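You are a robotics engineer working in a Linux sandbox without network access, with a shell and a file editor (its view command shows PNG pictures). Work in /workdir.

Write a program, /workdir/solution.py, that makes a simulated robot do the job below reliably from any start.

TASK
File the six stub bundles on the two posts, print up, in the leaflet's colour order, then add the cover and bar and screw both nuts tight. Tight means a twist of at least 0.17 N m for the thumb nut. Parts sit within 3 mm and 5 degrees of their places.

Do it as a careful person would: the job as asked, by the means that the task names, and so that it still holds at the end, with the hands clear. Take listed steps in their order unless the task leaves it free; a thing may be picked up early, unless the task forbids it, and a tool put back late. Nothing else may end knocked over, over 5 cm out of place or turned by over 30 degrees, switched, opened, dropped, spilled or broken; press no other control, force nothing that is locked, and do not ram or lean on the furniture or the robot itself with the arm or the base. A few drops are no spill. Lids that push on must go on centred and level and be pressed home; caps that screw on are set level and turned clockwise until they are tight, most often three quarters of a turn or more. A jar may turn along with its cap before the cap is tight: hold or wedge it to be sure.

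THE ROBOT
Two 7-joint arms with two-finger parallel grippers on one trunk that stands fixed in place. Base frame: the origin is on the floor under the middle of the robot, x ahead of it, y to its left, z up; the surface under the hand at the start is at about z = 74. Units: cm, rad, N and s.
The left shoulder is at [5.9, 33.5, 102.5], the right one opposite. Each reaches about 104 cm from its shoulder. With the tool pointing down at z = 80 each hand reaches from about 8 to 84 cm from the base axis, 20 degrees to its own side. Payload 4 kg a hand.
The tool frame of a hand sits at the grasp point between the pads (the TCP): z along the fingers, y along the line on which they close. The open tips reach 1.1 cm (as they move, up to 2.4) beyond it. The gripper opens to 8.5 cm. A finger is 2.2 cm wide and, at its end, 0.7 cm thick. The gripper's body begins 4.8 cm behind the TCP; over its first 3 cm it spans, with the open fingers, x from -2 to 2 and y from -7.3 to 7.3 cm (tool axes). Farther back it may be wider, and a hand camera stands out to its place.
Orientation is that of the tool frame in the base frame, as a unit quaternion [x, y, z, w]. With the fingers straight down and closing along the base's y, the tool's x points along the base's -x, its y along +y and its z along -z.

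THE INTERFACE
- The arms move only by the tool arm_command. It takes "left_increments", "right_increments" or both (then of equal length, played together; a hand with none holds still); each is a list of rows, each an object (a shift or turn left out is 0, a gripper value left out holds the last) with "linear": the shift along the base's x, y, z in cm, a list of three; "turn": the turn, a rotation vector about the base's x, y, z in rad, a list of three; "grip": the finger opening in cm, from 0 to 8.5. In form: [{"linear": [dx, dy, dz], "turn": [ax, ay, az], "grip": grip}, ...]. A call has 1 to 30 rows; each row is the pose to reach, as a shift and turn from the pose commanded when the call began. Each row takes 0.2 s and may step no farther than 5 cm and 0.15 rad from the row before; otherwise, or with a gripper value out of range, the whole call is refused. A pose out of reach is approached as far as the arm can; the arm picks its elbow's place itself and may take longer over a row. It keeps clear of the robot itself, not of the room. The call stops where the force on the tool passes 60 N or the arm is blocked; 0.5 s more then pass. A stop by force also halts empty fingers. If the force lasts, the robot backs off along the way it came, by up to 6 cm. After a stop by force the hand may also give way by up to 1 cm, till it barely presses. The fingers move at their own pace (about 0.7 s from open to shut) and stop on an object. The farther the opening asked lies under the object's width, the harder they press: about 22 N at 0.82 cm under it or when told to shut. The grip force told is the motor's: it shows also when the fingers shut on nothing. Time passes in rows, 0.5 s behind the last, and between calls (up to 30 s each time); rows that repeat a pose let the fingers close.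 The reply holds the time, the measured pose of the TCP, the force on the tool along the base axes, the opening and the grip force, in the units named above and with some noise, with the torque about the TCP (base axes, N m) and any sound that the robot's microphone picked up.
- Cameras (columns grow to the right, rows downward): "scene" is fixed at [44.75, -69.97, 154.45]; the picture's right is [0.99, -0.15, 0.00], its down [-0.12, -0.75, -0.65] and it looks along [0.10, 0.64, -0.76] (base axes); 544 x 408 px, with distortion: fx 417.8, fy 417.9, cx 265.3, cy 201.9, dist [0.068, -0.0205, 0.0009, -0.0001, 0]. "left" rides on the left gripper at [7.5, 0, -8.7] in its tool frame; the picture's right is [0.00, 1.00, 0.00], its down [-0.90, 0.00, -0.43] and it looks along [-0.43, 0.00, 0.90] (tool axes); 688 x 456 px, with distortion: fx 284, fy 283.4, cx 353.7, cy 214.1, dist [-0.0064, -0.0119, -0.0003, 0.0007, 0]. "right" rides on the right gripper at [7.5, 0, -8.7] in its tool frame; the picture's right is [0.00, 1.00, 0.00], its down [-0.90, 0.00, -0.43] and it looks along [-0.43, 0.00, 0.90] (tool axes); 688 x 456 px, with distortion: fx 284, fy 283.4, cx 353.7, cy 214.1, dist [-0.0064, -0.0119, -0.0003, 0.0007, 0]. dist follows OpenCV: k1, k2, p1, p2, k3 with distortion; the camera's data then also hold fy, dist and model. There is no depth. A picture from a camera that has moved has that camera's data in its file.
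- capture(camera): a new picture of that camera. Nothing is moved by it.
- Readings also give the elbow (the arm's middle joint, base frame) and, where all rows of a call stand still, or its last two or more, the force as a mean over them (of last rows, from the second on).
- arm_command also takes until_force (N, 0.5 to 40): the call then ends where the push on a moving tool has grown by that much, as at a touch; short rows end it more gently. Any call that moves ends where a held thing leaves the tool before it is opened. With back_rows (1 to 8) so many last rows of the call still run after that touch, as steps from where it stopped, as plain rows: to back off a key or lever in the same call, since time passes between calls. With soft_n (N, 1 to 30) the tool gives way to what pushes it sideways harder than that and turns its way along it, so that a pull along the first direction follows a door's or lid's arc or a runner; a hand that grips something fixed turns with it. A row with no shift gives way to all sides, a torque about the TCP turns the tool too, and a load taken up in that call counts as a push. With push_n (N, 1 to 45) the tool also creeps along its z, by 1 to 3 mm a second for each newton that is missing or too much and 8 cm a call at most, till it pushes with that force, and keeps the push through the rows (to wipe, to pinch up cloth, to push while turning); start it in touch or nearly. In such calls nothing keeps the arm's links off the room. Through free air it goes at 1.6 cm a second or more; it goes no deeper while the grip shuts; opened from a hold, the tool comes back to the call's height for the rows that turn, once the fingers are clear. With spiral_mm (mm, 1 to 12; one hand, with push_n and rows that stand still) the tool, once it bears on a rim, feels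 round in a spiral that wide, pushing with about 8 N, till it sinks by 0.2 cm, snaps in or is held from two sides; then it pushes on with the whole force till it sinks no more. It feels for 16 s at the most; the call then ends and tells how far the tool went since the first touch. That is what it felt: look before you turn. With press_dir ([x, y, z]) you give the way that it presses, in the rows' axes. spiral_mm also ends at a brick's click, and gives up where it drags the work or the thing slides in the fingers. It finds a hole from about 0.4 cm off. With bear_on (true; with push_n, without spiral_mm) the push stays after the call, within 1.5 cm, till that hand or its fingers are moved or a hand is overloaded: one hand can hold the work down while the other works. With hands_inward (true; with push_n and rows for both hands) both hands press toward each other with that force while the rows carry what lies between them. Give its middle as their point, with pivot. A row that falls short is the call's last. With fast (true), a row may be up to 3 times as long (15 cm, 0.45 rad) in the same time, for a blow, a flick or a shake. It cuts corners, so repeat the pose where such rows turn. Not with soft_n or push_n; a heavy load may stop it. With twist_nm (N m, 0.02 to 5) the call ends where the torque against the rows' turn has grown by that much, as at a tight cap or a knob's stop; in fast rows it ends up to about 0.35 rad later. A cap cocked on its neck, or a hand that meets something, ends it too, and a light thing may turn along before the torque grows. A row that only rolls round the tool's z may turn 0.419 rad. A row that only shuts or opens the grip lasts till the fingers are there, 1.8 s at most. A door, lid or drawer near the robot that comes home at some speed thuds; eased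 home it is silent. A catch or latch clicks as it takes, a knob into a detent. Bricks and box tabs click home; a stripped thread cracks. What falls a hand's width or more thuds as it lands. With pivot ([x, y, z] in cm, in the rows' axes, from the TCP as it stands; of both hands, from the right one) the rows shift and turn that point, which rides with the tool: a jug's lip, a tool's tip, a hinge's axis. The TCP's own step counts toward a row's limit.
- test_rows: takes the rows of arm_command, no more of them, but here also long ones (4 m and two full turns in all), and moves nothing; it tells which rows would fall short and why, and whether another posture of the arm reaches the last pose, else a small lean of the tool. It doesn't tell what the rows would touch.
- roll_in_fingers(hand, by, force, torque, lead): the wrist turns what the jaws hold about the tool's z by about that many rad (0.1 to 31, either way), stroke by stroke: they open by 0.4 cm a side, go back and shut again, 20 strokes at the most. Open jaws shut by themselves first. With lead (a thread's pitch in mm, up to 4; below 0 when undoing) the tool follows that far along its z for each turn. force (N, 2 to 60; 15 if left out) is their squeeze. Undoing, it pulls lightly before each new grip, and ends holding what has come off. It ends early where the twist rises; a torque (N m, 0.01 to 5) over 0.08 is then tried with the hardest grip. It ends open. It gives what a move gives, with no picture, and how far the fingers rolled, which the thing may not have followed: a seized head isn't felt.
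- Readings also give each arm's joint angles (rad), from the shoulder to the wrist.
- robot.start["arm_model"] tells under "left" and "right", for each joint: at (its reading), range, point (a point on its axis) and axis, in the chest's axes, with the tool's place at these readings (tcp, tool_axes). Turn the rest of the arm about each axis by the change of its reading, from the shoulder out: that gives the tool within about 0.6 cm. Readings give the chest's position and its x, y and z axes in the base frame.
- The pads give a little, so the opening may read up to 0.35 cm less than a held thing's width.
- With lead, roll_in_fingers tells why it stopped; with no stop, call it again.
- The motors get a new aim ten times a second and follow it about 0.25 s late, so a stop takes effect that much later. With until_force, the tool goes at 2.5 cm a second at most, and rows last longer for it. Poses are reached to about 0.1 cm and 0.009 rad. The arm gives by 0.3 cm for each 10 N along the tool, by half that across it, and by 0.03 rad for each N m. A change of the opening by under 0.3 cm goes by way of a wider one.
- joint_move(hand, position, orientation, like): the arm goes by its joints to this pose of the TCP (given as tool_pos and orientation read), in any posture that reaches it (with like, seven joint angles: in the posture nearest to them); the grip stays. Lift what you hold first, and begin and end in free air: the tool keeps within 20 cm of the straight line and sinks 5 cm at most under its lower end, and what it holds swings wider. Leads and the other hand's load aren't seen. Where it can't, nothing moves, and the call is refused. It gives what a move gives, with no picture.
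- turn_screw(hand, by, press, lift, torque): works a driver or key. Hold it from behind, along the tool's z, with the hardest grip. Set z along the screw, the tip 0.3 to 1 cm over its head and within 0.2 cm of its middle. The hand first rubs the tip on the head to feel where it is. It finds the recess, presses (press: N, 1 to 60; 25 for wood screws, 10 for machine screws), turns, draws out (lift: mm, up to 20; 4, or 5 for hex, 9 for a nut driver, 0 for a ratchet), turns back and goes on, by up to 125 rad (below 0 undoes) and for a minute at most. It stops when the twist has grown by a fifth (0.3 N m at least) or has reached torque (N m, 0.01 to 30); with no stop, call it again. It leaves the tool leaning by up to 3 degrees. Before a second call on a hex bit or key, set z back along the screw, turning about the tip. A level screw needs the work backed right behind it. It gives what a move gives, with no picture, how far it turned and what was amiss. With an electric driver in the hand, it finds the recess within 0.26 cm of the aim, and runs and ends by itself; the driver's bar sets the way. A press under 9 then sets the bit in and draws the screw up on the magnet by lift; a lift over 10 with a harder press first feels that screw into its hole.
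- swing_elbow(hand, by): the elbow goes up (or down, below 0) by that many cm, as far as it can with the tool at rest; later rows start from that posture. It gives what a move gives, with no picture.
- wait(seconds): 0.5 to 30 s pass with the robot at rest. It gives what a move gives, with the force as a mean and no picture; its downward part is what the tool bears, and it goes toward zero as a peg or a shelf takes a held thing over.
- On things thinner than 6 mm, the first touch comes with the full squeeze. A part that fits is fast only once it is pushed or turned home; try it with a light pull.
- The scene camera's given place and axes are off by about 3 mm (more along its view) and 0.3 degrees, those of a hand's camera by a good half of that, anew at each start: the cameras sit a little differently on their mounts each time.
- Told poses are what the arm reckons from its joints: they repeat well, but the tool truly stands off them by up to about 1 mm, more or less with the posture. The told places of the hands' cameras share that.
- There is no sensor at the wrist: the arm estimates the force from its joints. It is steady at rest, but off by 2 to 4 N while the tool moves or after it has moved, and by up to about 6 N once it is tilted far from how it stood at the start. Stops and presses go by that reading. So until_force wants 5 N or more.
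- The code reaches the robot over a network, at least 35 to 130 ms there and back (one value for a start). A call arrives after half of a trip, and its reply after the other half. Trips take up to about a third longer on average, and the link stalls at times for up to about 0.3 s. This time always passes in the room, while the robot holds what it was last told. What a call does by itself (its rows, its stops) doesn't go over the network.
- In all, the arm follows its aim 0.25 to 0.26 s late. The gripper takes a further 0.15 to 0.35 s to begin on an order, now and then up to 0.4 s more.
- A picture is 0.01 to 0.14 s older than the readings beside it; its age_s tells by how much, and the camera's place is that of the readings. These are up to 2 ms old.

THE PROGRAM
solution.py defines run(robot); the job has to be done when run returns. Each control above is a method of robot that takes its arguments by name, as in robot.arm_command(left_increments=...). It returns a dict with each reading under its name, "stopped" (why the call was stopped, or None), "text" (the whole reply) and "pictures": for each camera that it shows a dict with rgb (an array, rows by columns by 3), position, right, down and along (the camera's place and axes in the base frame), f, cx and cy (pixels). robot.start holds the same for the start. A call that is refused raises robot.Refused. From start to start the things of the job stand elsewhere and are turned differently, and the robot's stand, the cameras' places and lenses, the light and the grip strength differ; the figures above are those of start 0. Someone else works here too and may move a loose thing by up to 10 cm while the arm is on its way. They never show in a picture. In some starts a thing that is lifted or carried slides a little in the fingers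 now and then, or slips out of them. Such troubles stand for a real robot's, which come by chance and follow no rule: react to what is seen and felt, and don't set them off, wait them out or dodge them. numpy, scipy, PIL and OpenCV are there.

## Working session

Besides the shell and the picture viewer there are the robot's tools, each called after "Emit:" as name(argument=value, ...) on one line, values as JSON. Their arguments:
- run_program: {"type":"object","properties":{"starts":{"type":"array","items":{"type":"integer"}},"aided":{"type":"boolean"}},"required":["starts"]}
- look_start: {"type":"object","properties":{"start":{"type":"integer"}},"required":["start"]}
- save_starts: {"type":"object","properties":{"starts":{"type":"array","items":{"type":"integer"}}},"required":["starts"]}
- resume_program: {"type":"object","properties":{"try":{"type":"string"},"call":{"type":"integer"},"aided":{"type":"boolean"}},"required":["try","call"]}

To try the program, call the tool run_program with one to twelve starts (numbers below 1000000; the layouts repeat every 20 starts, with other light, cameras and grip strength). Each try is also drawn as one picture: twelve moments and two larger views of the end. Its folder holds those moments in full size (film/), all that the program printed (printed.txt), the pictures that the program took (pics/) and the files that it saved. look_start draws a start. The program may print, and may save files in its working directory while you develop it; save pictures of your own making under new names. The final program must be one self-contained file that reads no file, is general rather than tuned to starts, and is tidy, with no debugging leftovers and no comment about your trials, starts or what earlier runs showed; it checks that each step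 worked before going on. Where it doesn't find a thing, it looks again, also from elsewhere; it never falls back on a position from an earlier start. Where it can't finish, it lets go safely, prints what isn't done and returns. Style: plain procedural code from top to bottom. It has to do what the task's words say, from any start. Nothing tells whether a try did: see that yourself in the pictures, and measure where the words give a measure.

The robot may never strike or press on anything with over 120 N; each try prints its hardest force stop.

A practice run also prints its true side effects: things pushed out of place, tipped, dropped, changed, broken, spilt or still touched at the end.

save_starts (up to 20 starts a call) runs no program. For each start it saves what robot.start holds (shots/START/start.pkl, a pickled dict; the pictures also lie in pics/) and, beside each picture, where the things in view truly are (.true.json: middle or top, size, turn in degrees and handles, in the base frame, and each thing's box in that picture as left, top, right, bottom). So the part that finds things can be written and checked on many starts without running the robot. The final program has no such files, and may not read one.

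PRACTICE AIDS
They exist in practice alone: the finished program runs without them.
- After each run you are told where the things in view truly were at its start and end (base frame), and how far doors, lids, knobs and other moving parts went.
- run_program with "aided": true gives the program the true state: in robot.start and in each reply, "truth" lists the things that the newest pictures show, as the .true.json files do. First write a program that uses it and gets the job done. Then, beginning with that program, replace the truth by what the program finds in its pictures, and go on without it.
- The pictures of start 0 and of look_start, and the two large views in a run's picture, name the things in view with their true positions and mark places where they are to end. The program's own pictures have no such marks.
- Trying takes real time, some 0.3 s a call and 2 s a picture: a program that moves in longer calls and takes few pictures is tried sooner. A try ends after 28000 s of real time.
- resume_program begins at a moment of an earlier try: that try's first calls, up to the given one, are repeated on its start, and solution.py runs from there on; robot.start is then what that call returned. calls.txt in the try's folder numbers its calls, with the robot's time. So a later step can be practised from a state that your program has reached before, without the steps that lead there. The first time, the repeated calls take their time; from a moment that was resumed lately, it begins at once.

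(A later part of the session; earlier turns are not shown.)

```bash
cd /workdir/dev; cat s3_plan.py s4_look.py
```

```text
# ---------------------------------------------------------------- choosing grasps and places

def opening_for(kind):
    return SIZE[kind][1] + 1.3


def on_table(job, name, pose):
    return tilt_of(pose) < 0.03 and pose[2, 3] - SIZE[kind_of(name)][2] < job["table"] + 0.2


def on_edge(name, pose):
    return tilt_of(pose) > 0.75 and (kind_of(name) == "nut" or abs(pose[2, 1]) > abs(pose[2, 0]))


def grasp_of(kind, yaw=0.0, pitch=0.0, roll=0.0, shift=0.0, bite=0.0):
    """The tool's pose in a part's frame, closing across its width.

    The tips go past its top edges by the bite or, with none given, down to what the part lies on.
    """
    width, thickness = SIZE[kind][1:]
    sine, cosine = abs(np.sin(roll)), np.cos(roll)
    if bite:
        depth = (sine * width - cosine * thickness) / 2 + bite
    else:
        depth = (thickness / 2 - sine * (width / 2 + 0.7) - {"bundle": 0.05, "nut": 0.15}.get(kind, 0.02)) / cosine
    along, height = shift - 0.8 * np.clip(pitch / 0.3, -1, 1), 1.1 * abs(np.sin(pitch)) - depth
    tips = frame((along, 0, height), turn([0, pitch, 0]) @ DOWN)
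    return flat(z=-thickness / 2, yaw=yaw) @ frame(rotation=turn([roll, 0, 0])) @ tips @ flat(z=-tip_reach(width))


def held_squarely(kind, held):
    """Whether a part that sits so in the fingers can be slid down the posts."""
    width, thickness = SIZE[kind][1:]
    slant, bite = held @ frame(rotation=DOWN), tip_reach(width) - held[2, 3]
    return (tilt_of(slant) < 0.08 and abs(slant[1, 2]) * width < 0.15 and abs(held[0, 3]) < 0.9
            and 0.4 * thickness < bite < thickness + 0.3)


def grasp_yaws(kind):
    return np.arange(12) * np.pi / 6 if kind == "nut" else [0.0, np.pi]


def grasp_room(job, name, pose):
    """The room that the open hand has at this pose, and on its way there."""
    balls = hand_balls(opening_for(kind_of(name)))
    way = np.array([pose @ flat(z=-back) for back in (0, 1, 3, 6, 9)])
    bulky = balls[balls[:, 3] > 1.5]
    return min(clearance(obstacles(job, name), balls, way), lowest_of(bulky, pose) - job["table"] - 1.0,
               clearance(obstacles(job, name), bulky, way) - 0.5)


def closing_room(job, name, pose):
    """The room that the finger tips have, also over the table, while they close at this pose."""
    balls = np.vstack([hand_balls(SIZE[kind_of(name)][1]), hand_balls(opening_for(kind_of(name)))])
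    return min(clearance(obstacles(job, name), balls, pose) + 0.1, lowest_of(balls, pose) - job["table"])


def seats(job, name):
    """Where the part may end, in the file's frame, each with the post that a nut would take."""
    kind = kind_of(name)
    top = stack_height(job["stack"]) + SIZE[kind][2]
    if kind == "nut":
        return [(flat(x, y, THREAD_START + SIZE[kind][2], yaw), post) for post, (x, y) in enumerate(POSTS)
                for yaw in grasp_yaws(kind) if post not in job["nutted"]]
    if kind == "bar":
        return [(flat(0, POSTS[0][1], top, yaw), None) for yaw in (0, np.pi)]
    return [(flat(z=top), None)]


def over_posts(job, hand, name, held, seat, gap):
    """The tool's pose that brings the held part's underside this far above the tips of the posts."""
    thickness = SIZE[kind_of(name)][2]
    part = job["things"]["file"] @ raised(seat, POST_HEIGHT + gap + thickness - seat[2, 3])
    return within_reach(job, hand, part @ inverse(held), apply(held, -UP * thickness))


def choose_seat(job, hand, name, held, start):
    """The seat that this hand can best bring the part to, its post, and the tilt that it takes; or None."""
    options = []
    for seat, post in seats(job, name):
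        if length(apply(job["things"]["file"], seat[:3, 3]) - job["shoulder"][hand]) > WRIST_REACH[1] + 6:
            continue
        pose = over_posts(job, hand, name, held, seat, 0.3)
        tilt = tilt_of(pose @ held)
        if (tilt < (0.06 if kind_of(name) == "nut" else 0.02) and reachable(job, hand, pose)
                and clearance(solids_of(job, "leaflet"), hand_balls(7.0), np.array([pose, raised(pose, -7)])) > 0.3):
            turning = abs(wrist_posture(job, hand, pose)[1] - wrist_posture(job, hand, start)[1])
            options.append((turning + 100 * tilt + 0.3 * wrist_posture(job, hand, pose)[1] ** 2, seat, post, tilt))
    return min(options, key=lambda option: option[0])[1:] if options else None


def grasp_slants(kind, lying):
    """Choices of pitch, roll, shift and bite, each with its cost, the plainest first."""
    width, thickness = SIZE[kind][1:]
    steepest = 0.55 * (thickness - 0.25) / (width + 0.8) if lying else 0.36
    slants = lattice(span(0.54 if lying else 0.84, 0.06), [0] if kind == "nut" else span(steepest, 0.03),
                     {"nut": [0], "bar": [-4, 0, 4]}.get(kind, span(4.4, 2.2)), [0] if lying else [0.42, 0.62, 0.82])
    costs = np.abs(slants[:, :3]) @ [3.0, 2 * width, 1.4 / width] + 2 * slants[:, 0] ** 2 + 4 * slants[:, 1] ** 2
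    if not lying:
        upright = (np.abs(slants[:, :3]) * [1, width, 1] < [0.07, 0.15, 1]).all(1)
        costs += 3 * np.abs(slants[:, 3] - np.where(upright, thickness - 0.05, 0.82))
    return zip(np.sort(costs), slants[costs.argsort()])


def choose_grasp(job, name, part):
    """The hand and the tool's pose to take a part with, square and fit for filing it if that can be; or None."""
    kind, lying = kind_of(name), on_table(job, name, part)
    least, best = np.inf, None
    for cost, slant in grasp_slants(kind, lying):
        if cost > least:
            break
        slanted = grasp_of(kind, 0.0, *slant)
        square = held_squarely(kind, inverse(slanted))
        if cost + 3 * (not square) > least:
            continue
        for hand, yaw in itertools.product(SIDE, grasp_yaws(kind)):
            pose = part @ flat(yaw=yaw) @ slanted
            if not reachable(job, hand, pose):
                continue
            room = 9.0 if lying else closing_room(job, name, pose)
            room = min(room, grasp_room(job, name, pose) - 0.2 * lying) if room > 0 else room
            total = cost + 0.1 * wrist_posture(job, hand, pose)[1] ** 2 + 40 * max(0.0, 0.25 - room)
            total += 0.2 * (hand != job["hand"])
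            if room > 0 and total < least:
                choice = square and choose_seat(job, hand, name, inverse(pose) @ part, pose)
                total += min(2.5, 100 * choice[2]) if choice else 3
                if total < least:
                    least, best = total, (hand, pose)
    return best


def free_places(job, name):
    """Poses for the part on bare table, within the area that the things were found in, and their room."""
    kind = kind_of(name)
    spots = [spot for spot in lattice(np.arange(30, 75, 2.0), span(46, 2.0))
             if cv2.pointPolygonTest(job["area"], tuple(spot), True) > 1.0]
    poses = np.array([flat(z=job["table"] + SIZE[kind][2], yaw=yaw) for yaw in np.arange(12) * np.pi / 6])
    poses = np.repeat(poses[None], len(spots), 0)
    poses[:, :, :2, 3] = np.array(spots)[:, None]
    poses = poses.reshape(-1, 4, 4)
    face = apply(poses, face_of(kind, 1.5))
    room = np.min([box_distance(solid, face).min(1) for solid in obstacles(job, name)], 0)
    return poses[room > 1.5], room[room > 1.5]


def as_set_down(held):
    """How the part would sit with its sides flat on the pads, and pitched no more than the camera has room for."""
    pitch = min(np.arctan2(held[0, 2], -held[2, 2]), 0.65)
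    righting = turn(np.cross(held[:3, 2], [np.sin(pitch), 0, -np.cos(pitch)]))
    return frame(2 * UP, righting) @ frame(-2 * UP) @ held


def choose_place(job, load, shunned):
    """The tool's pose to set the load down so that a hand can take it upright and file it."""
    hand, name, kind = load["hand"], load["name"], kind_of(load["name"])
    start = tool(job, hand)
    places, room = free_places(job, name)
    poses = places @ inverse(as_set_down(load["held"]))
    turning = np.abs(wrap(np.arctan2(poses[:, 1, 1], poses[:, 0, 1]) - np.arctan2(start[1, 1], start[0, 1])))
    costs = (length(poses[:, :3, 3] - start[:3, 3]) + length(places[:, :3, 3] - job["things"]["file"][:3, 3])
             + 12 * turning + 15 * np.maximum(0, 4.5 - room))
    for place, pose in zip(places[costs.argsort()], poses[costs.argsort()]):
        if not reachable(job, hand, raised(pose, 3)) or any(apart(pose, other)[0] < 10 for other in shunned):
            continue
        for taker, yaw in itertools.product(SIDE, (0, np.pi)):
            grasp = grasp_of(kind, yaw)
            taking = place @ grasp
            if (length(wrist_way(job, taker, taking)) < WRIST_REACH[1] - 2 and reachable(job, taker, taking)
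                    and abs(wrist_posture(job, taker, taking)[1]) < 2.5 and grasp_room(job, name, taking) > 0.7
                    and grasp_room(job, name, pose) > 0.5 and choose_seat(job, taker, name, inverse(grasp), taking)):
                return pose
    raise Trouble("there is no free place to set it down")


def drag_shifts(job, name):
    """Shifts along the table that free the part from what it lies on or beside, the best first."""
    part, ways = job["things"][name], circle((0, 0), 1, 24)[:, :3]
    if on_edge(name, part):
        ways = ways[np.abs(ways @ part[:3, 2]) > 0.75 * np.sin(tilt_of(part))]
    shifts = ways[:, None] * np.arange(13)[:, None]
    face = apply(part, face_of(kind_of(name), 0.9)) * [1, 1, 0] + UP * (job["table"] + 0.5)
    gaps = np.array([box_distance(solid, shifts[:, :, None] + face) for solid in obstacles(job, name)])
    ramming = np.cumsum(np.maximum(np.diff(np.clip(0.5 - gaps, 0, 1).mean(-1)), 0).sum(0), -1)[:, 2:]
    crowding = np.clip(2.5 - gaps.min((0, -1)), 0, 4)[:, 3:]
    shifts = shifts[:, 3:].reshape(-1, 3)
    inside = np.array([cv2.pointPolygonTest(job["area"], tuple(end), True) for end in (part[:3, 3] + shifts)[:, :2]])
    costs = (30 * ramming + crowding).ravel() + 0.1 * length(shifts) + 0.3 * np.maximum(4 - inside, 0)
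    return shifts[costs.argsort()]


def choose_drag(job, name):
    """The hand, the tool's pose to bear on the part with its finger tips, and the shift to drag it by."""
    kind, part = kind_of(name), job["things"][name]
    middle, solids, balls = part[:3, 3], obstacles(job, name), hand_balls(1.0)
    if on_edge(name, part):
        corners = apply(part, corners_of(kind))
        middle = corners[corners[:, 2].argsort()[-4:]].mean(0)
    alongs = [0.0] if kind == "nut" else np.array([0, -0.2, 0.2, -0.38, 0.38]) * SIZE[kind][0]
    for shift in drag_shifts(job, name)[:40]:
        options = []
        for along, hand, roll in itertools.product(alongs, SIDE, span(1.6, 0.4)):
            point = middle + along * part[:3, 0]
            pose = tool_pose(point + UP * tip_reach(1.0), bearing(job, hand, point) + np.pi + roll)
            pose = within_reach(job, hand, pose, UP * tip_reach(1.0))
            tips = apply(pose, finger_tips(1.0))
            pose = frame(point - np.average(tips, 0, np.exp(20 * (tips[:, 2].min() - tips[:, 2])))) @ pose
            way = np.array([raised(pose, 4)] + [frame(share * shift) @ pose for share in np.linspace(0, 1, 8)])
            room = clearance(solids, balls, way)
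            if room > 0.1 and reachable(job, hand, way[-1]):
                astride = abs(pose[:3, 0] @ part[:3, 0]) if kind != "nut" else abs(pose[:3, 1] @ part[:3, 2])
                cost = 0.2 * abs(along) + astride + 3 * length(lean_and_yaw(pose)[0]) - 3 * min(room, 0.8)
                options.append((cost, hand, pose))
        if options:
            return (*min(options, key=lambda option: option[0])[1:], shift)
    raise Trouble("no hand can get at it")


# ---------------------------------------------------------------- finding things

def look_past(job, hand, *names):
    """A new view in which whatever lies behind the named things is ignored."""
    view = look(job, hand)
    view["solids"] = [solid for name in names if name in job["things"] for solid in solids_of(job, name)]
    return view


def find_leaflet(job):
    """Read the colour order, from as many places as it takes."""
    for hand, x, y, z, yaw in (("right", 64, -12, 108, 0.0), ("left", 64, 12, 108, 0.0), ("right", 68, -22, 104, -0.3),
                               ("left", 68, 22, 104, 0.3), ("right", 58, -5, 110, 0.0), ("left", 70, 0, 104, -0.1)):
        take_over(job, hand)
        travel(job, hand, tool_pose((x, y, z), yaw, turn(UP * yaw) @ [0, -0.78, 0]))
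        reading = read_leaflet(look(job, hand), job["table"])
        if reading:
            job["things"]["leaflet"] = reading[0]
            return reading[1]
    raise Trouble("the leaflet could not be read")


def levels(job, name):
    """The heights at which the part's top face may be: on the table, and at first, for some, on their rest."""
    lying = job["table"] + SIZE[kind_of(name)][2]
    return [lying, lying + REST_HEIGHT] if name in {"cover", "bar"} - job["handled"] else [lying]


def lies_level(job, name, pose):
    """Whether the thing lies flat at one of its levels; only a part that has been handled may lie on others."""
    heights = apply(pose, rim(kind_of(name))[:, :3])[:, 2]
    return np.ptp(heights) < 0.35 and (name not in job["handled"] or pose[2, 3] < levels(job, name)[0] + 0.6)


def ruled_out(job, name, pose):
    """Whether this place was searched in vain, or is that of the nut that is not being looked for."""
    places = [place[:3, 3] for place in job["searched"]]
    if kind_of(name) == "nut":
        places += [other[:3, 3] for thing, other in job["things"].items() if thing != name and kind_of(thing) == "nut"]
        places += [apply(job["things"]["file"], (*POSTS[post], POST_HEIGHT)) for post in job["nutted"]]
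    return any(length(place - pose[:3, 3]) < 1.8 for place in places)


def file_sightings(job, view):
    """The poses at which this view may show the file, each with the belief in it."""
    plates = plates_of(job["stack"])
    pile = stack_height(plates)
    for top in likely_places(view, plates[-1] if plates else "file", levels(job, "file")[0] + pile, 3):
        for guess in (top @ flat(z=-pile), top @ flat(z=-pile, yaw=np.pi)):
            pose, support = fit_file(job, view, guess, 1.0)
            if not plates:
                yield pose, support * min(1.0, 0.4 + post_support(job, view, pose))
            elif apart(pose, job["things"]["file"])[1] < np.pi / 2:
                yield pose, support


def part_sightings(job, view, name):
    """The poses at which this view may show the part, each with the belief in it."""
    for height in levels(job, name)[::-1]:
        for guess in likely_places(view, name, height, {"nut": 4, "bar": 6}.get(kind_of(name), 1)):
            if not ruled_out(job, name, guess):
                yield fit_part(view, name, guess)


def best_sighting(job, views, name):
    """The most credible pose of the thing in these views, or None; steep views count for more."""
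    best, found = 0.5, None
    for view in views:
        for pose, belief in file_sightings(job, view) if name == "file" else part_sightings(job, view, name):
            belief *= 0.7 + 0.3 * unit(camera_pose(view)[:3, 3] - pose[:3, 3])[2]
            belief *= 0.6 + 0.4 * visible(view, apply(pose, rim(kind_of(name))[:, :3])).mean()
            if belief > best:
                best, found = belief, pose
        if best > 0.9:
            break
    return found


def askew_sighting(job, views, name):
    """The pose of a part that may lie any way, on the table or on other things; or None."""
    supports = [box(flat(z=job["table"]), (400, 400, 10))] + obstacles(job, name)
    least, found = 0.6 if name == "bar" else 0.9, None
    for view in views:
        eye = camera_pose(view)[:3, 3]
        group = sorted(views, key=lambda other: length(camera_pose(other)[:3, 3] - eye))[:3]
        for pose, misfit in (bar_fits if name == "bar" else coloured_fits)(group, name, job["table"], supports):
            printed = box_distance(solids_of(job, "leaflet")[0], pose[:3, 3]) < 1.5
            if misfit < least and not printed and not ruled_out(job, name, pose):
                least, found = misfit, pose
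        if least < 0.3:
            break
    return found


def survey(job, names):
    """Look over the table with both hands for the named things; gives those that were not found."""
    rounds = [[(64, 14, 104, 0.05, 0.2), (41, 14, 108, 0.0, 0.0), (52, 38, 106, 0.6, 0.0)],
              [(66, 30, 96, 0.5, 0.25), (62, 4, 96, 0.5, 0.1), (40, 8, 100, 1.2, 0.0), (40, 40, 100, 1.6, 0.0)]]
    missing, views = list(names), []
    for stations, sighting in zip(rounds + [[]], (best_sighting, best_sighting, askew_sighting)):
        for hand, (x, y, z, yaw, lean) in itertools.product((job["hand"], OTHER[job["hand"]]), stations):
            take_over(job, hand)
            goal = tool_pose((x, SIDE[hand] * y, z), SIDE[hand] * yaw, (0, -lean, 0))
            travel(job, hand, within_reach(job, hand, goal), grip=8.5)
            views.insert(0, look_past(job, hand, *{"leaflet", "file"} - set(names)))
        for name in [name for name in missing if stations or name != "file"]:
            pose = sighting(job, views, name)
            if pose is not None:
                note(job, name, pose)
                missing.remove(name)
        if not missing:
            break
    return missing


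def note(job, name, pose):
    """Remember where a thing is; one that is nearly level at a known height is taken to be just so."""
    if lies_level(job, name, pose):
        pose = flat(*pose[:2, 3], min(levels(job, name), key=lambda level: abs(level - pose[2, 3])), yaw_of(pose))
        if name == "cover" and not on_table(job, name, pose):
            job["things"]["rest"] = pose @ flat(y=2.7, z=-SIZE["cover"][2])
    job["things"][name] = pose


def feel_table(job, hand):
    """Measure the table's height by touching a bare place."""
    places, room = free_places(job, "bare nut")
    start = tool(job, hand)
    costs = length(places[:, :3, 3] - start[:3, 3]) + 20 * np.maximum(0, 8 - room)
    goals = (tool_pose(place[:3, 3] + 2.5 * UP, lean_and_yaw(start)[1]) for place in places[costs.argsort()])
    goal = next((goal for goal in goals if reachable(job, hand, goal) and grasp_room(job, "bare nut", goal) > 2), None)
    if goal is None:
        return
    travel(job, hand, goal, grip=4.0)
    felt = feel_down(job, hand, 3.0)
    if abs(felt - job["table"]) < 0.7:
        job["things"] = {name: raised(pose, felt - job["table"]) for name, pose in job["things"].items()}
        job["table"] = felt
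    rise(job, hand)


def calibrate(job, hand):
    """Find how the hand's camera truly sits, from views of the bundles at several turns of the hand."""
    handy = job["shoulder"][hand] + [42, -SIDE[hand] * 12, -28]
    stations = (1.7, 1, 7, 12.0), (1.5, 4, -9, 20.5), (0.0, -4, 0, 12.0), (-1.4, 4, 9, 20.5), (-1.5, 1, -7, 12.0)
    for choice in (0, 0, 1, 2):
        take_over(job, hand)
        middles = np.array([job["things"][name][:3, 3] for name in BUNDLES])
        middle = middles[length(middles - handy).argsort()[choice]]
        ahead, sense = bearing(job, hand, middle) + np.pi, np.copysign(1, roll_of(job, hand))
        views = []
        for roll, *place in stations:
            goal = flat(*middle, ahead + sense * roll) @ frame(place, DOWN)
            travel(job, hand, within_reach(job, hand, goal), grip=8.5)
            views.append(look_past(job, hand, "leaflet", "file"))
        if adjust_camera(job, job["correction"][hand], views):
            return
        job["correction"][hand][:] = 0
        survey(job, BUNDLES)
    raise Trouble("the %s hand's camera could not be adjusted" % hand)


def adjust_camera(job, correction, views):
    """Fit the camera's correction, and the bundles' places with it, to the views; tells whether they all agree."""
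    model, seen = rim("bundle"), []
    for view, (number, name) in itertools.product(views, enumerate(BUNDLES)):
        guess = job["things"][name]
        if (visible(view, apply(guess, model[:, :3])).mean() > 0.6
                and unit(camera_pose(view)[:3, 3] - guess[:3, 3])[2] > 0.55):
            pose, belief = fit_part(view, name, guess, span(0.7, 0.7), room=1.5)
            if belief > 0.7:
                seen.append((view, number, trust(view, model, pose), find_edges(view, model, pose, 2.0)))
    if np.bincount([sighting[1] for sighting in seen], minlength=1).max() < len(views) - 1:
        return False
    # The unknowns: the camera's shift, turn, zoom and centre, the bias of edges, and each bundle's place.
    doubt = np.r_[0.3, 0.3, 0.5, [0.006] * 3, 0.01, 3.0, 3.0, 0.3, [2.0, 2.0, 0.2] * len(BUNDLES)]

    def errors(scaled):
        values = scaled * doubt
        correction[:] = values[:9]
        poses = [job["things"][name] @ flat(x, y, 0, yaw)
                 for name, (x, y, yaw) in zip(BUNDLES, values[10:].reshape(-1, 3))]
        misses = [(edge_errors(view, model, poses[number], edges) - values[9]) * edges[2] * weight
                  for view, number, weight, edges in seen]
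        return np.concatenate(misses + [scaled])

    rough = least_squares(errors, np.zeros(len(doubt)), loss="soft_l1", f_scale=0.5).x
    misses = errors(least_squares(errors, rough, loss="cauchy", f_scale=0.8).x)[:-len(doubt)]
    return np.median(np.abs(misses).reshape(len(seen), -1), 1).max() < 0.5


def look_at(job, name, spot):
    """A view of where the thing was, from a hand that has that place at this spot of its tool frame."""
    point = job["things"][name][:3, 3]
    hand = min(SIDE, key=lambda side: max(60, stretch(job, side, point)) + 8 * (side != job["hand"]))
    take_over(job, hand)
    rolls = np.clip(roll_of(job, hand), -2.4, 2.4), -2.4, 2.4, -1.2, 1.2, 0.0
    goals = [tool_pose(point, bearing(job, hand, point) + np.pi + roll) @ inverse(frame(spot)) for roll in rolls]
    goals = [within_reach(job, hand, goal, spot) for goal in goals]
    solids, balls = obstacles(job), hand_balls(8.5)
    best = max(goals, key=lambda goal: min(2.0, clearance(solids, balls, goal)) + reachable(job, hand, goal))
    travel(job, hand, best, grip=8.5)
    return look_past(job, hand, *{"leaflet", "file"} - {name})


def sighting_from_around(job, views, name):
    """The pose of the part, be it level or askew, that several near views agree on; or None."""
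    fits = [(None, 0.0)]
    for sighting, belief in ((best_sighting, 0.6), (askew_sighting, 0.7)):
        guess = sighting(job, views, name)
        if guess is not None:
            fits += [(guess, belief), refine(views, rim(kind_of(name)), guess, [1.0, 1.0, 1.0, 0.15, 0.15, 0.2])]
            if fits[-1][1] > 0.93:
                break
    return max(fits, key=lambda fit: fit[1])[0]


def find_again(job, name):
    """Look for a part that is not where it was: around that place from three sides, and else everywhere."""
    found = False
    for _ in range(5):
        before = job["things"][name]
        views = [look_at(job, name, spot) for spot in ((6, 0, 20), (3, 13, 17), (3, -13, 17))]
        pose = sighting_from_around(job, views, name)
        if pose is None:
            job["searched"].append(before)
        else:
            note(job, name, pose)
            found = lies_level(job, name, pose) or length((pose - before)[:2, 3]) < 7
        if found or (pose is None and survey(job, [name])):
            break
    job["searched"].clear()
    if not found:
        raise Trouble("it is nowhere to be seen")


def sight_file(job, view):
    """Refresh the file's pose from a near view; tells whether it showed where it was expected."""
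    file, belief = fit_file(job, view, job["things"]["file"], 0.7)
    if belief > 0.55:
        note(job, "file", file)
    return belief > 0.55


def examine_file(job):
    """Make sure of the file's place and of the side that its posts are on; gives a near view of it."""
    for again in (False, True):
        view = look_at(job, "file", (3, 0, 13))
        pose = best_sighting(job, [view], "file")
        if pose is not None:
            note(job, "file", pose)
        if pose is not None or sight_file(job, view) or again or survey(job, ["file"]):
            return view
```

```bash
cd /workdir/dev; cat s5_job.py
```

```text
# ---------------------------------------------------------------- handling the parts

def fit_load(view, load):
    """Measure how the load sits in the fingers, and hide from the view what lies behind it."""
    name, kind = load["name"], kind_of(load["name"])
    model, expected = outline(kind), view["tool"] @ load["held"]
    pose, support = refine([view], model, best_match(view, model, nudged(expected, lattice(
        span(0.5, 0.07), span(0.5, 0.07), [0], [0], [0], [0]))), [0.5, 0.5, 0.05, 0.01, 0.01, 0.03], expected)
    if support < 0.85:
        slides = lattice(span(2.0, 0.12), [0], span(0.8, 0.16), [0], span(0.3, 0.025), [0])
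        pads = view["tool"] @ flat(z=tip_reach(load["width"]) - 0.4)
        slid = best_match(view, model, nudged(pads, slides) @ inverse(pads) @ expected)
        slid, slid_support = refine([view], model, slid, [0.5, 0.2, 0.3, 0.05, 0.1, 0.03])
        if slid_support > support + 0.05:
            pose, support = slid, slid_support
    if support < 0.5 or support + colour_match(view, name, pose) < 0.85:
        raise Trouble("it does not sit in the fingers as it should")
    load["held"] = inverse(view["tool"]) @ pose
    view["solids"] = [box(pose @ flat(z=0.1), np.add(SIZE[kind], 0.3))]


def drag_clear(job, name):
    """Draw a part to a freer place, with the finger tips bearing on it, and see how it lies then."""
    hand, pose, shift = choose_drag(job, name)
    take_over(job, hand)
    travel(job, hand, raised(pose, 2.5), grip=1.0)
    feel_down(job, hand, 3.5)
    shares = np.linspace(0, 1, int(length(shift) / 0.5) + 1)[1:]
    send(job, hand, [{"linear": (share * shift).tolist()} for share in shares], push_n=8.0, press_dir=[0, 0, -1])
    job["aim"][hand] = tool(job, hand)
    job["things"][name] = frame(shift) @ job["things"][name]
    job["handled"].add(name)
    rise(job, hand)
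    find_again(job, name)


def approach(job, name):
    """Bring a hand over the part; gives the hand, the pose to grasp at, and the near view if it showed the part."""
    view, hidden = None, False
    for _ in range(8):
        part = job["things"][name]
        choice = choose_grasp(job, name, part)
        if choice is None:
            drag_clear(job, name)
            view = None
            continue
        hand, grasp = choice
        if view and hand == job["hand"]:
            return hand, grasp, view
        take_over(job, hand)
        over = within_reach(job, hand, grasp @ flat(z=-6.0), (0, 0, 8.0))
        travel(job, hand, over, grip=max(6.0, opening_for(kind_of(name))))
        if hidden or not lies_level(job, name, part):
            return hand, grasp, None
        view = look_past(job, hand, "leaflet", "file")
        pose, belief = fit_part(view, name, part, [level - part[2, 3] for level in levels(job, name)], room=1.5)
        if belief > 0.55:
            note(job, name, pose)
        else:
            find_again(job, name)
            view, hidden = None, apart(job["things"][name], part)[0] < 0.5
    raise Trouble("it could not be made out from near by")


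def lies_overturned(job, hand, name, grasp, view):
    """Whether the part lies with its print down, or a nut that has been handled with its collar up."""
    kind, part = kind_of(name), job["things"][name]
    if kind in ("bundle", "cover"):
        return ink_share(view, part) < 0.025
    if kind == "bar" or name not in job["handled"]:
        return False
    # The tips pass by a collar and come down on the wider head.
    travel(job, hand, raised(grasp, 2.4), grip=1.7)
    centre_on(job, hand, raised(grasp, 1.8))
    felt = feel_down(job, hand, 1.4)
    move(job, hand, raised(grasp, 2.4))
    return felt < part[2, 3] - NUT_COLLAR_HEIGHT / 2


def close_on(job, hand, name, part):
    """Shut the fingers on the part that is at this pose; gives the load."""
    kind = kind_of(name)
    set_grip(job, hand, SIZE[kind][1] - (0.6 if kind == "cover" else 0.9))
    width = job["now"][hand + "_width"]
    if abs(width - SIZE[kind][1]) > 0.4:
        raise Trouble("the fingers did not close on it")
    return {"hand": hand, "name": name, "width": width, "held": inverse(tool(job, hand)) @ part}


def pick_up(job, name):
    """Grasp the part and lift it; gives the load, whether it is held squarely, and whether it is overturned."""
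    kind = kind_of(name)
    hand, grasp, view = approach(job, name)
    part, opening = job["things"][name], opening_for(kind)
    square = bool(view) and lies_level(job, name, part) and held_squarely(kind, inverse(grasp) @ part)
    overturned = square and lies_overturned(job, hand, name, grasp, view)
    travel(job, hand, grasp @ flat(z=-SIZE[kind][2] - 1.0), grip=opening if opening < 6 else None)
    if on_table(job, name, part):
        # The open tips feel for the table, and then make room for what they gain in closing.
        touching = raised(grasp, job["table"] - apply(grasp, finger_tips(opening))[:, 2].min())
        touched = follow(job, hand, path(job, hand, [grasp, raised(touching, -0.6)], 0.3), touch=7.0)
        higher = tool(job, hand)[2, 3] - touching[2, 3] if touched else 0.0
        if higher > 0.25:
            raise Trouble("a finger came down on something")
        part = raised(part, higher)
        move(job, hand, raised(grasp, higher + NUT_COLLAR_HEIGHT * (overturned and kind == "nut")))
    elif move(job, hand, grasp, step=0.3, touch=7.0) and apart(tool(job, hand), grasp)[0] > 0.3:
        raise Trouble("a finger came down on something")
    load = close_on(job, hand, name, part)
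    if square and not overturned:
        fit_load(look(job, hand), load)
    job["load"] = load
    job["handled"].add(name)
    move(job, hand, within_reach(job, hand, raised(tool(job, hand), 3.5)), step=1.2)
    if not square:
        rise(job, hand)
    return load, square and held_squarely(kind, load["held"]), overturned


def turn_over(job, load):
    """Pass the load to the other hand, which takes it from its other face; gives the new load."""
    giver, taker, kind = load["hand"], OTHER[load["hand"]], kind_of(load["name"])
    place = np.array([50.0, 0.0, job["table"] + 21])
    travel(job, giver, tool_pose(place + [0, 5 * SIDE[giver], 0], np.pi))
    travel(job, giver, tool_pose(place, np.pi, (-SIDE[giver] * np.pi / 2, 0, 0)))
    turned = other_face(kind, tool(job, giver) @ load["held"])
    # A nut is taken crosswise, by the half of its head that stands out; a plate beside the giver's fingers.
    shift, bite, axis = (0.0, 0.5, 2) if kind == "nut" else (3.3, SIZE[kind][2] + 0.3, 0)
    grasps = [turned @ grasp_of(kind, yaw, shift=shift, bite=bite) for yaw in grasp_yaws(kind)]
    grasp = max(grasps, key=lambda pose: pose[axis, 0])
    travel(job, taker, grasp @ flat(z=-6.0), grip=min(8.5, opening_for(kind) + 1.5))
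    travel(job, taker, grasp)
    job["load"], job["hand"] = close_on(job, taker, load["name"], turned), taker
    set_grip(job, giver, 8.5)
    travel(job, giver, tool(job, giver) @ flat(z=-8.0))
    park(job, giver)
    travel(job, taker, tool_pose(place + [0, 5 * SIDE[taker], 0], np.pi))
    return job["load"]


def let_go(job):
    """Open the fingers; till more is known, the part is taken to lie on the table below them."""
    load, job["load"] = job["load"], None
    place = tool(job, load["hand"]) @ load["held"]
    job["things"][load["name"]] = flat(*place[:2, 3], levels(job, load["name"])[0], yaw_of(place))
    set_grip(job, load["hand"], opening_for(kind_of(load["name"])))


def put_down(job, load):
    """Set the load on bare table, from where it can be taken anew."""
    hand, shunned = load["hand"], []
    for _ in range(3):
        goal = choose_place(job, load, shunned)
        travel(job, hand, raised(goal, 3.2))
        move(job, hand, raised(goal, -0.5), step=0.4, touch=7.0)
        lowest = lowest_of(hand_balls(load["width"]), tool(job, hand))
        if min(lowest - job["table"], tool(job, hand)[2, 3] - goal[2, 3]) < 0.5:
            break
        shunned.append(goal)
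        move(job, hand, raised(goal, 4.0))
    else:
        move(job, hand, goal, step=0.4, touch=7.0)
    let_go(job)
    move(job, hand, tool(job, hand) @ flat(z=-4.0), step=2.0)


def look_beside_load(job, load, seat, number):
    """From one side of the file or the other, measure the held part and the posts in one picture."""
    hand, kind = load["hand"], kind_of(load["name"])
    over = over_posts(job, hand, load["name"], load["held"], seat, 1.5)
    middle = apply(inverse(over), job["things"]["file"][:3, 3])
    back, aside = {"nut": (8.0, 4.0), "bar": (4.0, 8.0)}.get(kind, (2.0, 11.0))
    sides = [over @ flat(middle[0] - back, middle[1] + side * aside) for side in (-1, 1)]
    sides.sort(key=lambda pose: apply(inverse(job["things"]["file"]), pose[:3, 3])[1]
               + 20 * max(0.0, length(wrist_way(job, hand, pose)) - WRIST_REACH[1]))
    sides = [above_everything(job, hand, within_reach(job, hand, pose)) for pose in sides]
    sides = [pose for pose in sides if reachable(job, hand, pose)
             and clearance(solids_of(job, "leaflet"), hand_balls(6.0, load), pose) > 1.5] or [over]
    travel(job, hand, sides[(number + job["mishaps"]) % len(sides)])
    view = look(job, hand)
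    fit_load(view, load)
    if not held_squarely(kind, load["held"]):
        raise Trouble("it slid in the fingers")
    return sight_file(job, view)


def height_on_file(job, load):
    """How far the underside of the held part is above the file's base."""
    part = tool(job, load["hand"]) @ load["held"]
    return part[2, 3] - SIZE[kind_of(load["name"])][2] - job["things"]["file"][2, 3]


def find_posts(job, load, seat):
    """Lower the held part till the posts enter its holes, trying round about if they don't; gives the aim."""
    hand, name = load["hand"], load["name"]
    near, far = circle((0, 0), 0.12, 6)[:, :2], circle((0, 0), 0.23, 8)[:, :2]
    unseen = 0
    for number, offsets in enumerate((near[::2], near[1::2], far[::2], far[1::2])):
        if not look_beside_load(job, load, seat, number):
            unseen += 1
            if unseen == 2:
                raise Trouble("the file is not where it was")
            continue
        move(job, hand, over_posts(job, hand, name, load["held"], seat, 1.5))
        for x, y in [(0.0, 0.0), *offsets]:
            aim = flat(x, y) @ seat
            centre_on(job, hand, over_posts(job, hand, name, load["held"], aim, 0.3))
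            move(job, hand, over_posts(job, hand, name, load["held"], aim, -0.7), step=0.14, touch=6.0)
            if height_on_file(job, load) < POST_HEIGHT - 0.45:
                return aim
        move(job, hand, over_posts(job, hand, name, load["held"], aim, 1.5), step=1.0)
    raise Trouble("its holes did not find the posts")


def slide_down(job, load, aim):
    """Slide the held part down the posts till it rests, easing it sideways where it catches."""
    hand, name = load["hand"], load["name"]
    floor = aim[2, 3] - SIZE[kind_of(name)][2]
    tries = [(0.0, 0.0, 8.0), (0.0, 0.0, 12.0)] + [(x, y, 14.0) for x, y in circle((0, 0), 0.08, 5)[:, :2]]
    for x, y, force in tries:
        eased, goal = (over_posts(job, hand, name, load["held"], flat(x, y) @ aim, height - POST_HEIGHT)
                       for height in (height_on_file(job, load) + 0.25, floor - 0.3))
        if x or y:
            move(job, hand, eased)
        move(job, hand, goal, step=0.4, touch=force)
        if height_on_file(job, load) < floor + 0.1:
            return
    if height_on_file(job, load) > floor + 0.3:
        raise Trouble("it jammed on the posts")


def lies_at(job, view, name, seat):
    """Whether the view shows the part at this seat of the file."""
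    model, expected = rim(kind_of(name)), job["things"]["file"] @ seat
    start = best_match(view, model, nudged(expected, lattice(span(0.3, 0.1), span(0.3, 0.1), [0], [0], [0], [0])))
    pose, support = refine([view], model, start, [0.3, 0.3, 0.1, 0.01, 0.01, 0.05], expected)
    distance, angle = apart(pose, expected)
    return support > 0.55 and distance < 0.4 and angle < 0.08 and colour_match(view, name, pose) > 0.8


def count_if_filed(job, view, name):
    """Enter the part in the stack if the view shows it on the posts; tells whether it does."""
    for seat, post in seats(job, name):
        if lies_at(job, view, name, seat):
            del job["things"][name]
            job["stack"].append(name)
            job["nutted"] |= {post} - {None}
            return True
    return False


def screw_down(job, post):
    """Turn the nut on this post; tells whether it withstood the torque and is felt to be down on the bar."""
    seat = (*POSTS[post], stack_height(job["stack"]) + SIZE["nut"][2])
    point = apply(job["things"]["file"], seat)
    hand = min(SIDE, key=lambda side: max(70, stretch(job, side, point)) + 0.5 * (side != job["hand"]))
    take_over(job, hand)
    yaw = bearing(job, hand, point) + np.pi
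    travel(job, hand, within_reach(job, hand, tool_pose(point + 6 * UP, yaw)), grip=6.0)
    if not sight_file(job, look(job, hand)):
        raise Trouble("the file is not where it was")
    point = apply(job["things"]["file"], seat)
    grasp = within_reach(job, hand, flat(*point, yaw) @ raised(grasp_of("nut"), 0.15))
    travel(job, hand, raised(grasp, 2.5), grip=opening_for("nut"))
    start = raised(grasp, 0.0 if post in job["tight"] else 0.45)
    if move(job, hand, start, step=0.4, touch=8.0):
        raise Trouble("a finger came down on something")
    centre_on(job, hand, start)
    for _ in range(4):
        job["now"] = job["robot"].roll_in_fingers(hand=hand, by=31.0, lead=THREAD_PITCH_MM, torque=ASKED_TORQUE)
        job["aim"][hand] = tool(job, hand)
        if job["now"]["stopped"] or job["aim"][hand][2, 3] < grasp[2, 3] - 0.15:
            break
    told = job["now"]["stopped"] or ""
    twisted = "torque asked for" in told or any(float(nm) >= ENOUGH_TORQUE for nm in re.findall(r"(\d\.\d+) N m", told))
    move(job, hand, raised(grasp, 2.2))
    set_grip(job, hand, 1.0)
    down = abs(feel_down(job, hand, 1.7) - point[2]) < 0.2
    rise(job, hand)
    return twisted and down


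# ---------------------------------------------------------------- the job

def recover(job):
    """After a mishap: open the fingers that hold no load, lift the hand clear, and set down what is still held."""
    if job["load"] and not holding(job):
        let_go(job)
    for hand in SIDE:
        if not load_of(job, hand) and job["now"][hand + "_grip_force"] > 2:
            set_grip(job, hand, min(8.5, job["now"][hand + "_width"] + 1.5))
    rise(job, job["hand"])
    park(job, OTHER[job["hand"]])
    if job["load"]:
        put_down(job, job["load"])


def carry(job, name):
    """Take the part to the file or, if it isn't held as that needs, to a handier place; tells whether it is filed."""
    load, square, overturned = pick_up(job, name)
    hand = load["hand"]
    choice = square and not overturned and choose_seat(job, hand, name, load["held"], tool(job, hand))
    if not choice:
        put_down(job, turn_over(job, load) if overturned else load)
        return False
    slide_down(job, load, find_posts(job, load, choice[0]))
    let_go(job)
    rise(job, hand)
    if not count_if_filed(job, look(job, hand), name):
        raise Trouble("it does not lie on the file")
    return True


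def add_part(job, name):
    """Put one part on the file. The more often it can't even be lifted, the more is done before the next go."""
    job["mishaps"] = misses = 0
    for _ in range(24):
        try:
            if job["mishaps"]:
                recover(job)
                if count_if_filed(job, examine_file(job), name):
                    return
                if misses in (2, 6):
                    survey(job, [other for other in PARTS if other in job["things"] and other != name])
                find_again(job, name)
                if misses in (3, 5, 7):
                    drag_clear(job, name)
            if carry(job, name):
                return
            job["mishaps"] = misses = 0
        except (Trouble, job["robot"].Refused) as trouble:
            print("%s: %s" % (name, trouble))
            job["mishaps"] += 1
            misses = 0 if job["load"] else misses + 1
            if misses > 10:
                break
    raise Trouble("%s could not be put on the file" % name)


def screw_tight(job, post):
    """Turn the nut on this post till it is tight, looking for the file anew after a go that failed."""
    for again in range(5):
        try:
            if again:
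                recover(job)
                examine_file(job)
            if screw_down(job, post):
                job["tight"].add(post)
                return
        except (Trouble, job["robot"].Refused) as trouble:
            print("tightening: %s" % trouble)
    job["tight"].discard(post)


def stand_back(job):
    """Empty the hands, if need be by lowering the load where it is, and take them out of the way."""
    for again in range(3):
        try:
            if again and holding(job):
                move(job, job["hand"], raised(tool(job, job["hand"]), -30), step=0.5, touch=7.0)
                let_go(job)
            recover(job)
            return park(job, job["hand"])
        except (Trouble, job["robot"].Refused) as trouble:
            print("standing back: %s" % trouble)


def new_job(robot):
    start = robot.start
    job = {"robot": robot, "now": start, "table": ROUGH_TABLE_HEIGHT, "hand": "right", "load": None,
           "things": {}, "stack": [], "nutted": set(), "tight": set(), "handled": set(), "searched": [], "mishaps": 0,
           "correction": {hand: np.zeros(9) for hand in SIDE}}
    job["shoulder"] = {hand: np.add(start["chest position"], start["arm_model"][hand]["point"][0][:2] + [0.0])
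                       for hand in SIDE}
    job["mount"] = {hand: inverse(tool(job, hand)) @ told_camera_pose(start["pictures"][hand]) for hand in SIDE}
    job["aim"] = {hand: tool(job, hand) for hand in SIDE}
    return job


def run(robot):
    job = new_job(robot)
    try:
        order = find_leaflet(job)
        missing = survey(job, ["file"] + PARTS)
        if missing:
            raise Trouble("not found: " + ", ".join(missing))
        corners = np.vstack([apply(job["things"][name], rim(kind_of(name))[:, :3]) for name in ["file"] + PARTS])
        job["area"] = cv2.convexHull(corners[:, :2].astype(np.float32))
        feel_table(job, job["hand"])
        for hand in (job["hand"], OTHER[job["hand"]]):
            calibrate(job, hand)
        survey(job, PARTS)
        examine_file(job)
        for name in order + PARTS[len(order):]:
            add_part(job, name)
        # Each nut is tried once more when both are down.
        for post in (0, 1, 0, 1):
            screw_tight(job, post)
        if len(job["tight"]) < len(POSTS):
            raise Trouble("a nut did not come tight")
        print("Filed %s, the cover and the bar; both nuts are tight." % ", ".join(order))
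    except (Trouble, robot.Refused) as trouble:
        print("Stopped: %s. Not on the file: %s. Nuts not tight: %d." % (
            trouble, ", ".join(name for name in PARTS if name not in job["stack"]) or "nothing", 2 - len(job["tight"])))
    stand_back(job)
```

```bash
cd /workdir; for r in 120 145 146 141 158; do echo "== $r"; cat runs/013_start$r/printed.txt | cut -c1-110 | uniq -c | tail -22; done
```

```text
== 120
      1 Stopped: second nut could not be put on the file. Not on the file: second nut. Nuts not tight: 2.
== 145
      1 Stopped: first nut could not be put on the file. Not on the file: first nut, second nut. Nuts not tight: 2.
== 146
      1 Stopped: first nut could not be put on the file. Not on the file: first nut, second nut. Nuts not tight: 2.
== 141
      1 Stopped: pink could not be put on the file. Not on the file: pink, purple, cover, bar, first nut, second nut. 
== 158
      1 Stopped: cover could not be put on the file. Not on the file: cover, bar, first nut, second nut. Nuts not tigh
```

```bash
cd /workdir/dev; cat x5.py; cat part.sh show.sh; cat t15.py; cat build.py
```

```text
FILES = {0: (45.7, 3.1), 1: (72.0, -9.6), 2: (51.3, -29.3), 3: (41.0, 14.6), 4: (65.6, -13.8), 5: (70.2, -7.8), 6: (42.0, 16.5), 7: (61.5, -5.6), 8: (62.1, -12.8), 9: (70.0, -12.6), 10: (69.8, -6.6), 11: (67.6, -13.9), 12: (65.6, -6.5), 13: (63.9, 3.2), 14: (60.8, -1.9), 15: (70.7, 3.2), 16: (48.3, -14.7), 17: (62.6, 6.4), 18: (62.3, -25.6), 19: (61.4, -8.2)}
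DROP_LAYOUTS = range(20)
DROP_PARTS = PARTS
DROP_COUNT = 1
_dropped = {}
def _layout(job):
    if "layout" not in _S:
        _S["layout"] = min(FILES, key=lambda s: length(job["things"]["file"][:2, 3] - FILES[s]))
        _S["rng"] = np.random.default_rng(int(abs(job["correction"]["left"][0]) * 1e6))
    return _S["layout"]
_find_posts = find_posts
def find_posts(job, load, seat):
    name, hand = load["name"], load["hand"]
    if _layout(job) not in DROP_LAYOUTS or name not in DROP_PARTS or _dropped.get(name, 0) >= DROP_COUNT:
        return _find_posts(job, load, seat)
    _dropped[name] = _dropped.get(name, 0) + 1
    rng = _S["rng"]; mode = rng.choice(["beside", "over", "on", "near", "here"], p=[0.25, 0.25, 0.1, 0.3, 0.1])
    if mode == "beside": look_beside_load(job, load, seat, 0)
    elif mode == "on": _find_posts(job, load, seat)
    elif mode == "here":
        rise(job, hand); travel(job, hand, within_reach(job, hand, frame([*rng.normal(0, 3, 2), 0]) @ tool(job, hand)))
    else:
        goal = frame([*rng.normal(0, 1.5 if mode == "over" else 4.5, 2), 0]) @ over_posts(job, hand, name, load["held"], seat, 1.6)
        travel(job, hand, within_reach(job, hand, goal))
    let_go(job)
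    _log("DROPPED", name, mode)
    raise Trouble("dropped on purpose")
# part.sh RUNDIR FROM TO
awk -v a=$2 -v b=$3 '{ if ($1==".") n=$2; else if ($1 ~ /^\[[0-9]+$/) n=substr($1,2); if (n+0>=a && n+0<=b) print }' $(ls /workdir/runs/$1/log.txt /workdir/runs/$1/printed.txt 2>/dev/null | head -1) | sed 's/; the commanded.*//; s/^    //; s/ (left hand)//; s/ (right hand)//' | cut -c1-190
# show.sh RUN : compact log
grep -v '^    \. ' $(ls /workdir/runs/$1/log.txt /workdir/runs/$1/printed.txt 2>/dev/null | head -1) | grep -v -E 'fit_load|fit_file|fit_part|\] grasp |sighting|=====|ink 0\.[123]|ink 0\.0[5-9]|leaflet|calibration|lies_at|feel_table|\] table|ASKEW' | sed "s/'time_s': [0-9.]*, //; s/the twist at the wrist rose to the torque asked for/TORQUE/; s/^ *//" | grep -v -E "TORQUE|fingers rolled|screw_down|on purpose" | cut -c1-150
echo "pokes:" $(awk '/=== add_part/{if(n!="")printf "%s:%d ",n,c; n=$5;c=0} /find_posts [lr] .*touch/{c++} END{print n":"c}' $(ls /workdir/runs/$1/log.txt /workdir/runs/$1/printed.txt 2>/dev/null | head -1))
echo "slides:" $(awk '/=== add_part/{if(n!="")printf "%s:%d ",n,c; n=$5;c=0} /slide_down [lr] /{c++} END{print n":"c}' $(ls /workdir/runs/$1/log.txt /workdir/runs/$1/printed.txt 2>/dev/null | head -1))
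from off import *
run=sys.argv[1]; ns=list(map(int,sys.argv[2:]))
cv2.imwrite('/workdir/m1.png', tile([np.ascontiguousarray(lv(run,n)[2]['lens']['rgb'][:,:,::-1]) for n in ns],2))
import sys,glob,re
# build.py final | dev | resume job.pkl script.py
src=''.join(open(f).read() for f in sorted(glob.glob('/workdir/dev/s[0-9]_*.py')))
if sys.argv[1]!='final':
    src+=open('/workdir/dev/z_dbg.py').read()
    src+='\nSKIP=%r\n'%(sys.argv[1]=='skip')
    if sys.argv[1]=='resume':
        src+='\nRESUME=%r\nRESUME_CALL=%d\n'%(open(sys.argv[2],'rb').read(), int(re.findall(r'(\d+)\.pkl',sys.argv[2])[0]))+open(sys.argv[3]).read()
    else: src+='\nRESUME=None\n'+(open(sys.argv[2]).read() if sys.argv[2:] else '')
compile(src,'solution.py','exec')
open('/workdir/solution.py','w').write(src)
print(len(src.splitlines()),'lines')
```

```bash
cd /workdir/dev; bash show.sh 013_start145 | awk '/add_part first nut/{f=1} f' | head -50; 
```

```text
(no output)
```

```bash
cd /workdir/dev; bash show.sh 013_start141 | awk '/add_part pink/{f=1} f' | head -40; 
```

```text
(no output)
```

```bash
cd /workdir/dev; grep -v '^    \. ' ../runs/013_start145/log.txt | awk '/add_part first nut/{f=1} f' | cut -c1-160 | head -70; 
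```

```text
[579 904s] =========== add_part first nut
[579 904s] grasp first nut right [ 75.62 -22.56  76.51] lean [ 0. -0.  0.] yaw 180 0.1s
[581 906s] fit_part first nut (75.55 -22.45 75.45 y-0.0 t0.0) b1.00 moved 0.13 TRUE thumb  [75.6, -22.5] top75.4 y55.0 t0
[581 906s] grasp first nut right [ 75.55 -22.45  76.51] lean [ 0. -0.  0.] yaw 180 0.2s
[586 913s] fit_load first nut held [0.02 0.   1.07] [   0.13    0.04 -180.  ] (75.54 -22.35 75.44 y-0.0 t0.1) TRUE thumb  [75.6, -22.4] top75.4 y56.0 t0
[589 917s] DROPPED first nut over
first nut: dropped on purpose
[591 919s] sighting file (70.28 -7.82 75.41 y-23.8 t0.0) 0.3s
[591 919s] lies_at first nut False TRUE clamp  [70.9, -6.3] top81.6 y157.0 t180
[591 919s] lies_at first nut False TRUE thumb  [74.1, -9.9] top83.1 y-6.0 t168
[597 924s] sighting first nut False 0.6s
[597 924s] ASKEW first nut False 2.6s
[597 924s] AROUND first nut False
[612 954s] sighting first nut False 1.7s
[629 977s] sighting first nut False 2.7s
[629 977s] ASKEW first nut (74.89 15.02 76.87 y8.3 t66.7) 7.9s
[636 998s] sighting first nut False 0.7s
[636 998s] ASKEW first nut (77.35 19.43 75.09 y179.2 t85.4) 2.1s
[636 998s] AROUND first nut ('(77.35 19.43 75.09 y179.2 t85.4)', 'TRUE cover  [78.5, 16.9] top75.2 y-89.0 t0')
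[636 998s] no grasp first nut 0.1s
[636 998s] DRAG first nut left [77.66 18.6  78.61] [-1.55  5.8   0.  ] 0.2s
[638 1008s] felt 75.19 drag_clear
[646 1018s] sighting first nut False 0.7s
[646 1018s] ASKEW first nut (75.96 23.13 75.43 y1.4 t89.2) 2.8s
[646 1018s] AROUND first nut ('(75.93 23.41 76.20 y-0.0 t89.4)', 'TRUE cover  [77.2, 21.9] top75.2 y-89.0 t0')
[646 1018s] no grasp first nut 0.1s
[646 1018s] DRAG first nut left [76.02 24.12 79.76] [-1.5  2.6  0. ] 0.1s
[649 1032s] felt 76.42 drag_clear
[657 1042s] sighting first nut False 0.8s
[657 1042s] ASKEW first nut False 2.1s
[657 1042s] AROUND first nut False
[671 1067s] sighting first nut False 1.5s
[688 1091s] sighting first nut False 3.3s
[688 1091s] ASKEW first nut (76.33 23.24 75.15 y6.6 t82.8) 9.8s
[694 1112s] sighting first nut False 0.9s
[694 1112s] ASKEW first nut False 3.5s
[694 1112s] AROUND first nut False
[707 1135s] sighting first nut False 1.7s
[724 1159s] sighting first nut False 4.3s
[724 1159s] ASKEW first nut (74.89 19.43 75.35 y3.5 t70.4) 8.1s
[730 1178s] sighting first nut False 0.6s
[730 1178s] ASKEW first nut (72.52 24.35 75.02 y170.6 t90.0) 2.7s
[730 1178s] AROUND first nut ('(72.52 24.35 75.02 y170.6 t90.0)', 'TRUE cover  [77.2, 21.9] top75.2 y-89.0 t0')
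[730 1178s] no grasp first nut 0.1s
[730 1178s] DRAG first nut left [72.28 23.68 78.59] [-1.5  2.6  0. ] 0.1s
[732 1187s] felt 75.16 drag_clear
[740 1196s] sighting first nut False 0.8s
[740 1196s] ASKEW first nut False 2.4s
[740 1196s] AROUND first nut False
[754 1220s] sighting first nut False 1.6s
[771 1246s] sighting first nut False 3.4s
[771 1246s] ASKEW first nut (75.56 25.47 75.15 y2.3 t82.1) 0.5s
[777 1256s] sighting first nut False 0.8s
[777 1256s] ASKEW first nut (84.21 50.91 80.29 y-115.2 t77.9) 3.3s
[777 1256s] AROUND first nut ('(84.21 50.91 80.29 y-115.2 t77.9)', 'TRUE cover  [76.3, 24.2] top75.2 y-89.0 t0')
[783 1266s] sighting first nut False 0.8s
[783 1266s] ASKEW first nut False 1.9s
[783 1266s] AROUND first nut False
[797 1288s] sighting first nut False 2.0s
[814 1312s] sighting first nut False 4.0s
[814 1312s] ASKEW first nut (75.21 25.46 75.59 y-7.6 t78.5) 9.6s
[820 1333s] sighting first nut False 0.8s
[820 1333s] ASKEW first nut False 3.5s
[820 1333s] AROUND first nut False
[834 1357s] sighting first nut False 1.5s
[851 1380s] sighting first nut False 3.4s
[851 1380s] ASKEW first nut (89.83 -10.43 78.58 y98.6 t14.3) 9.3s
[857 1400s] sighting first nut False 0.9s
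[857 1400s] ASKEW first nut False 1.9s
[857 1400s] AROUND first nut False
```

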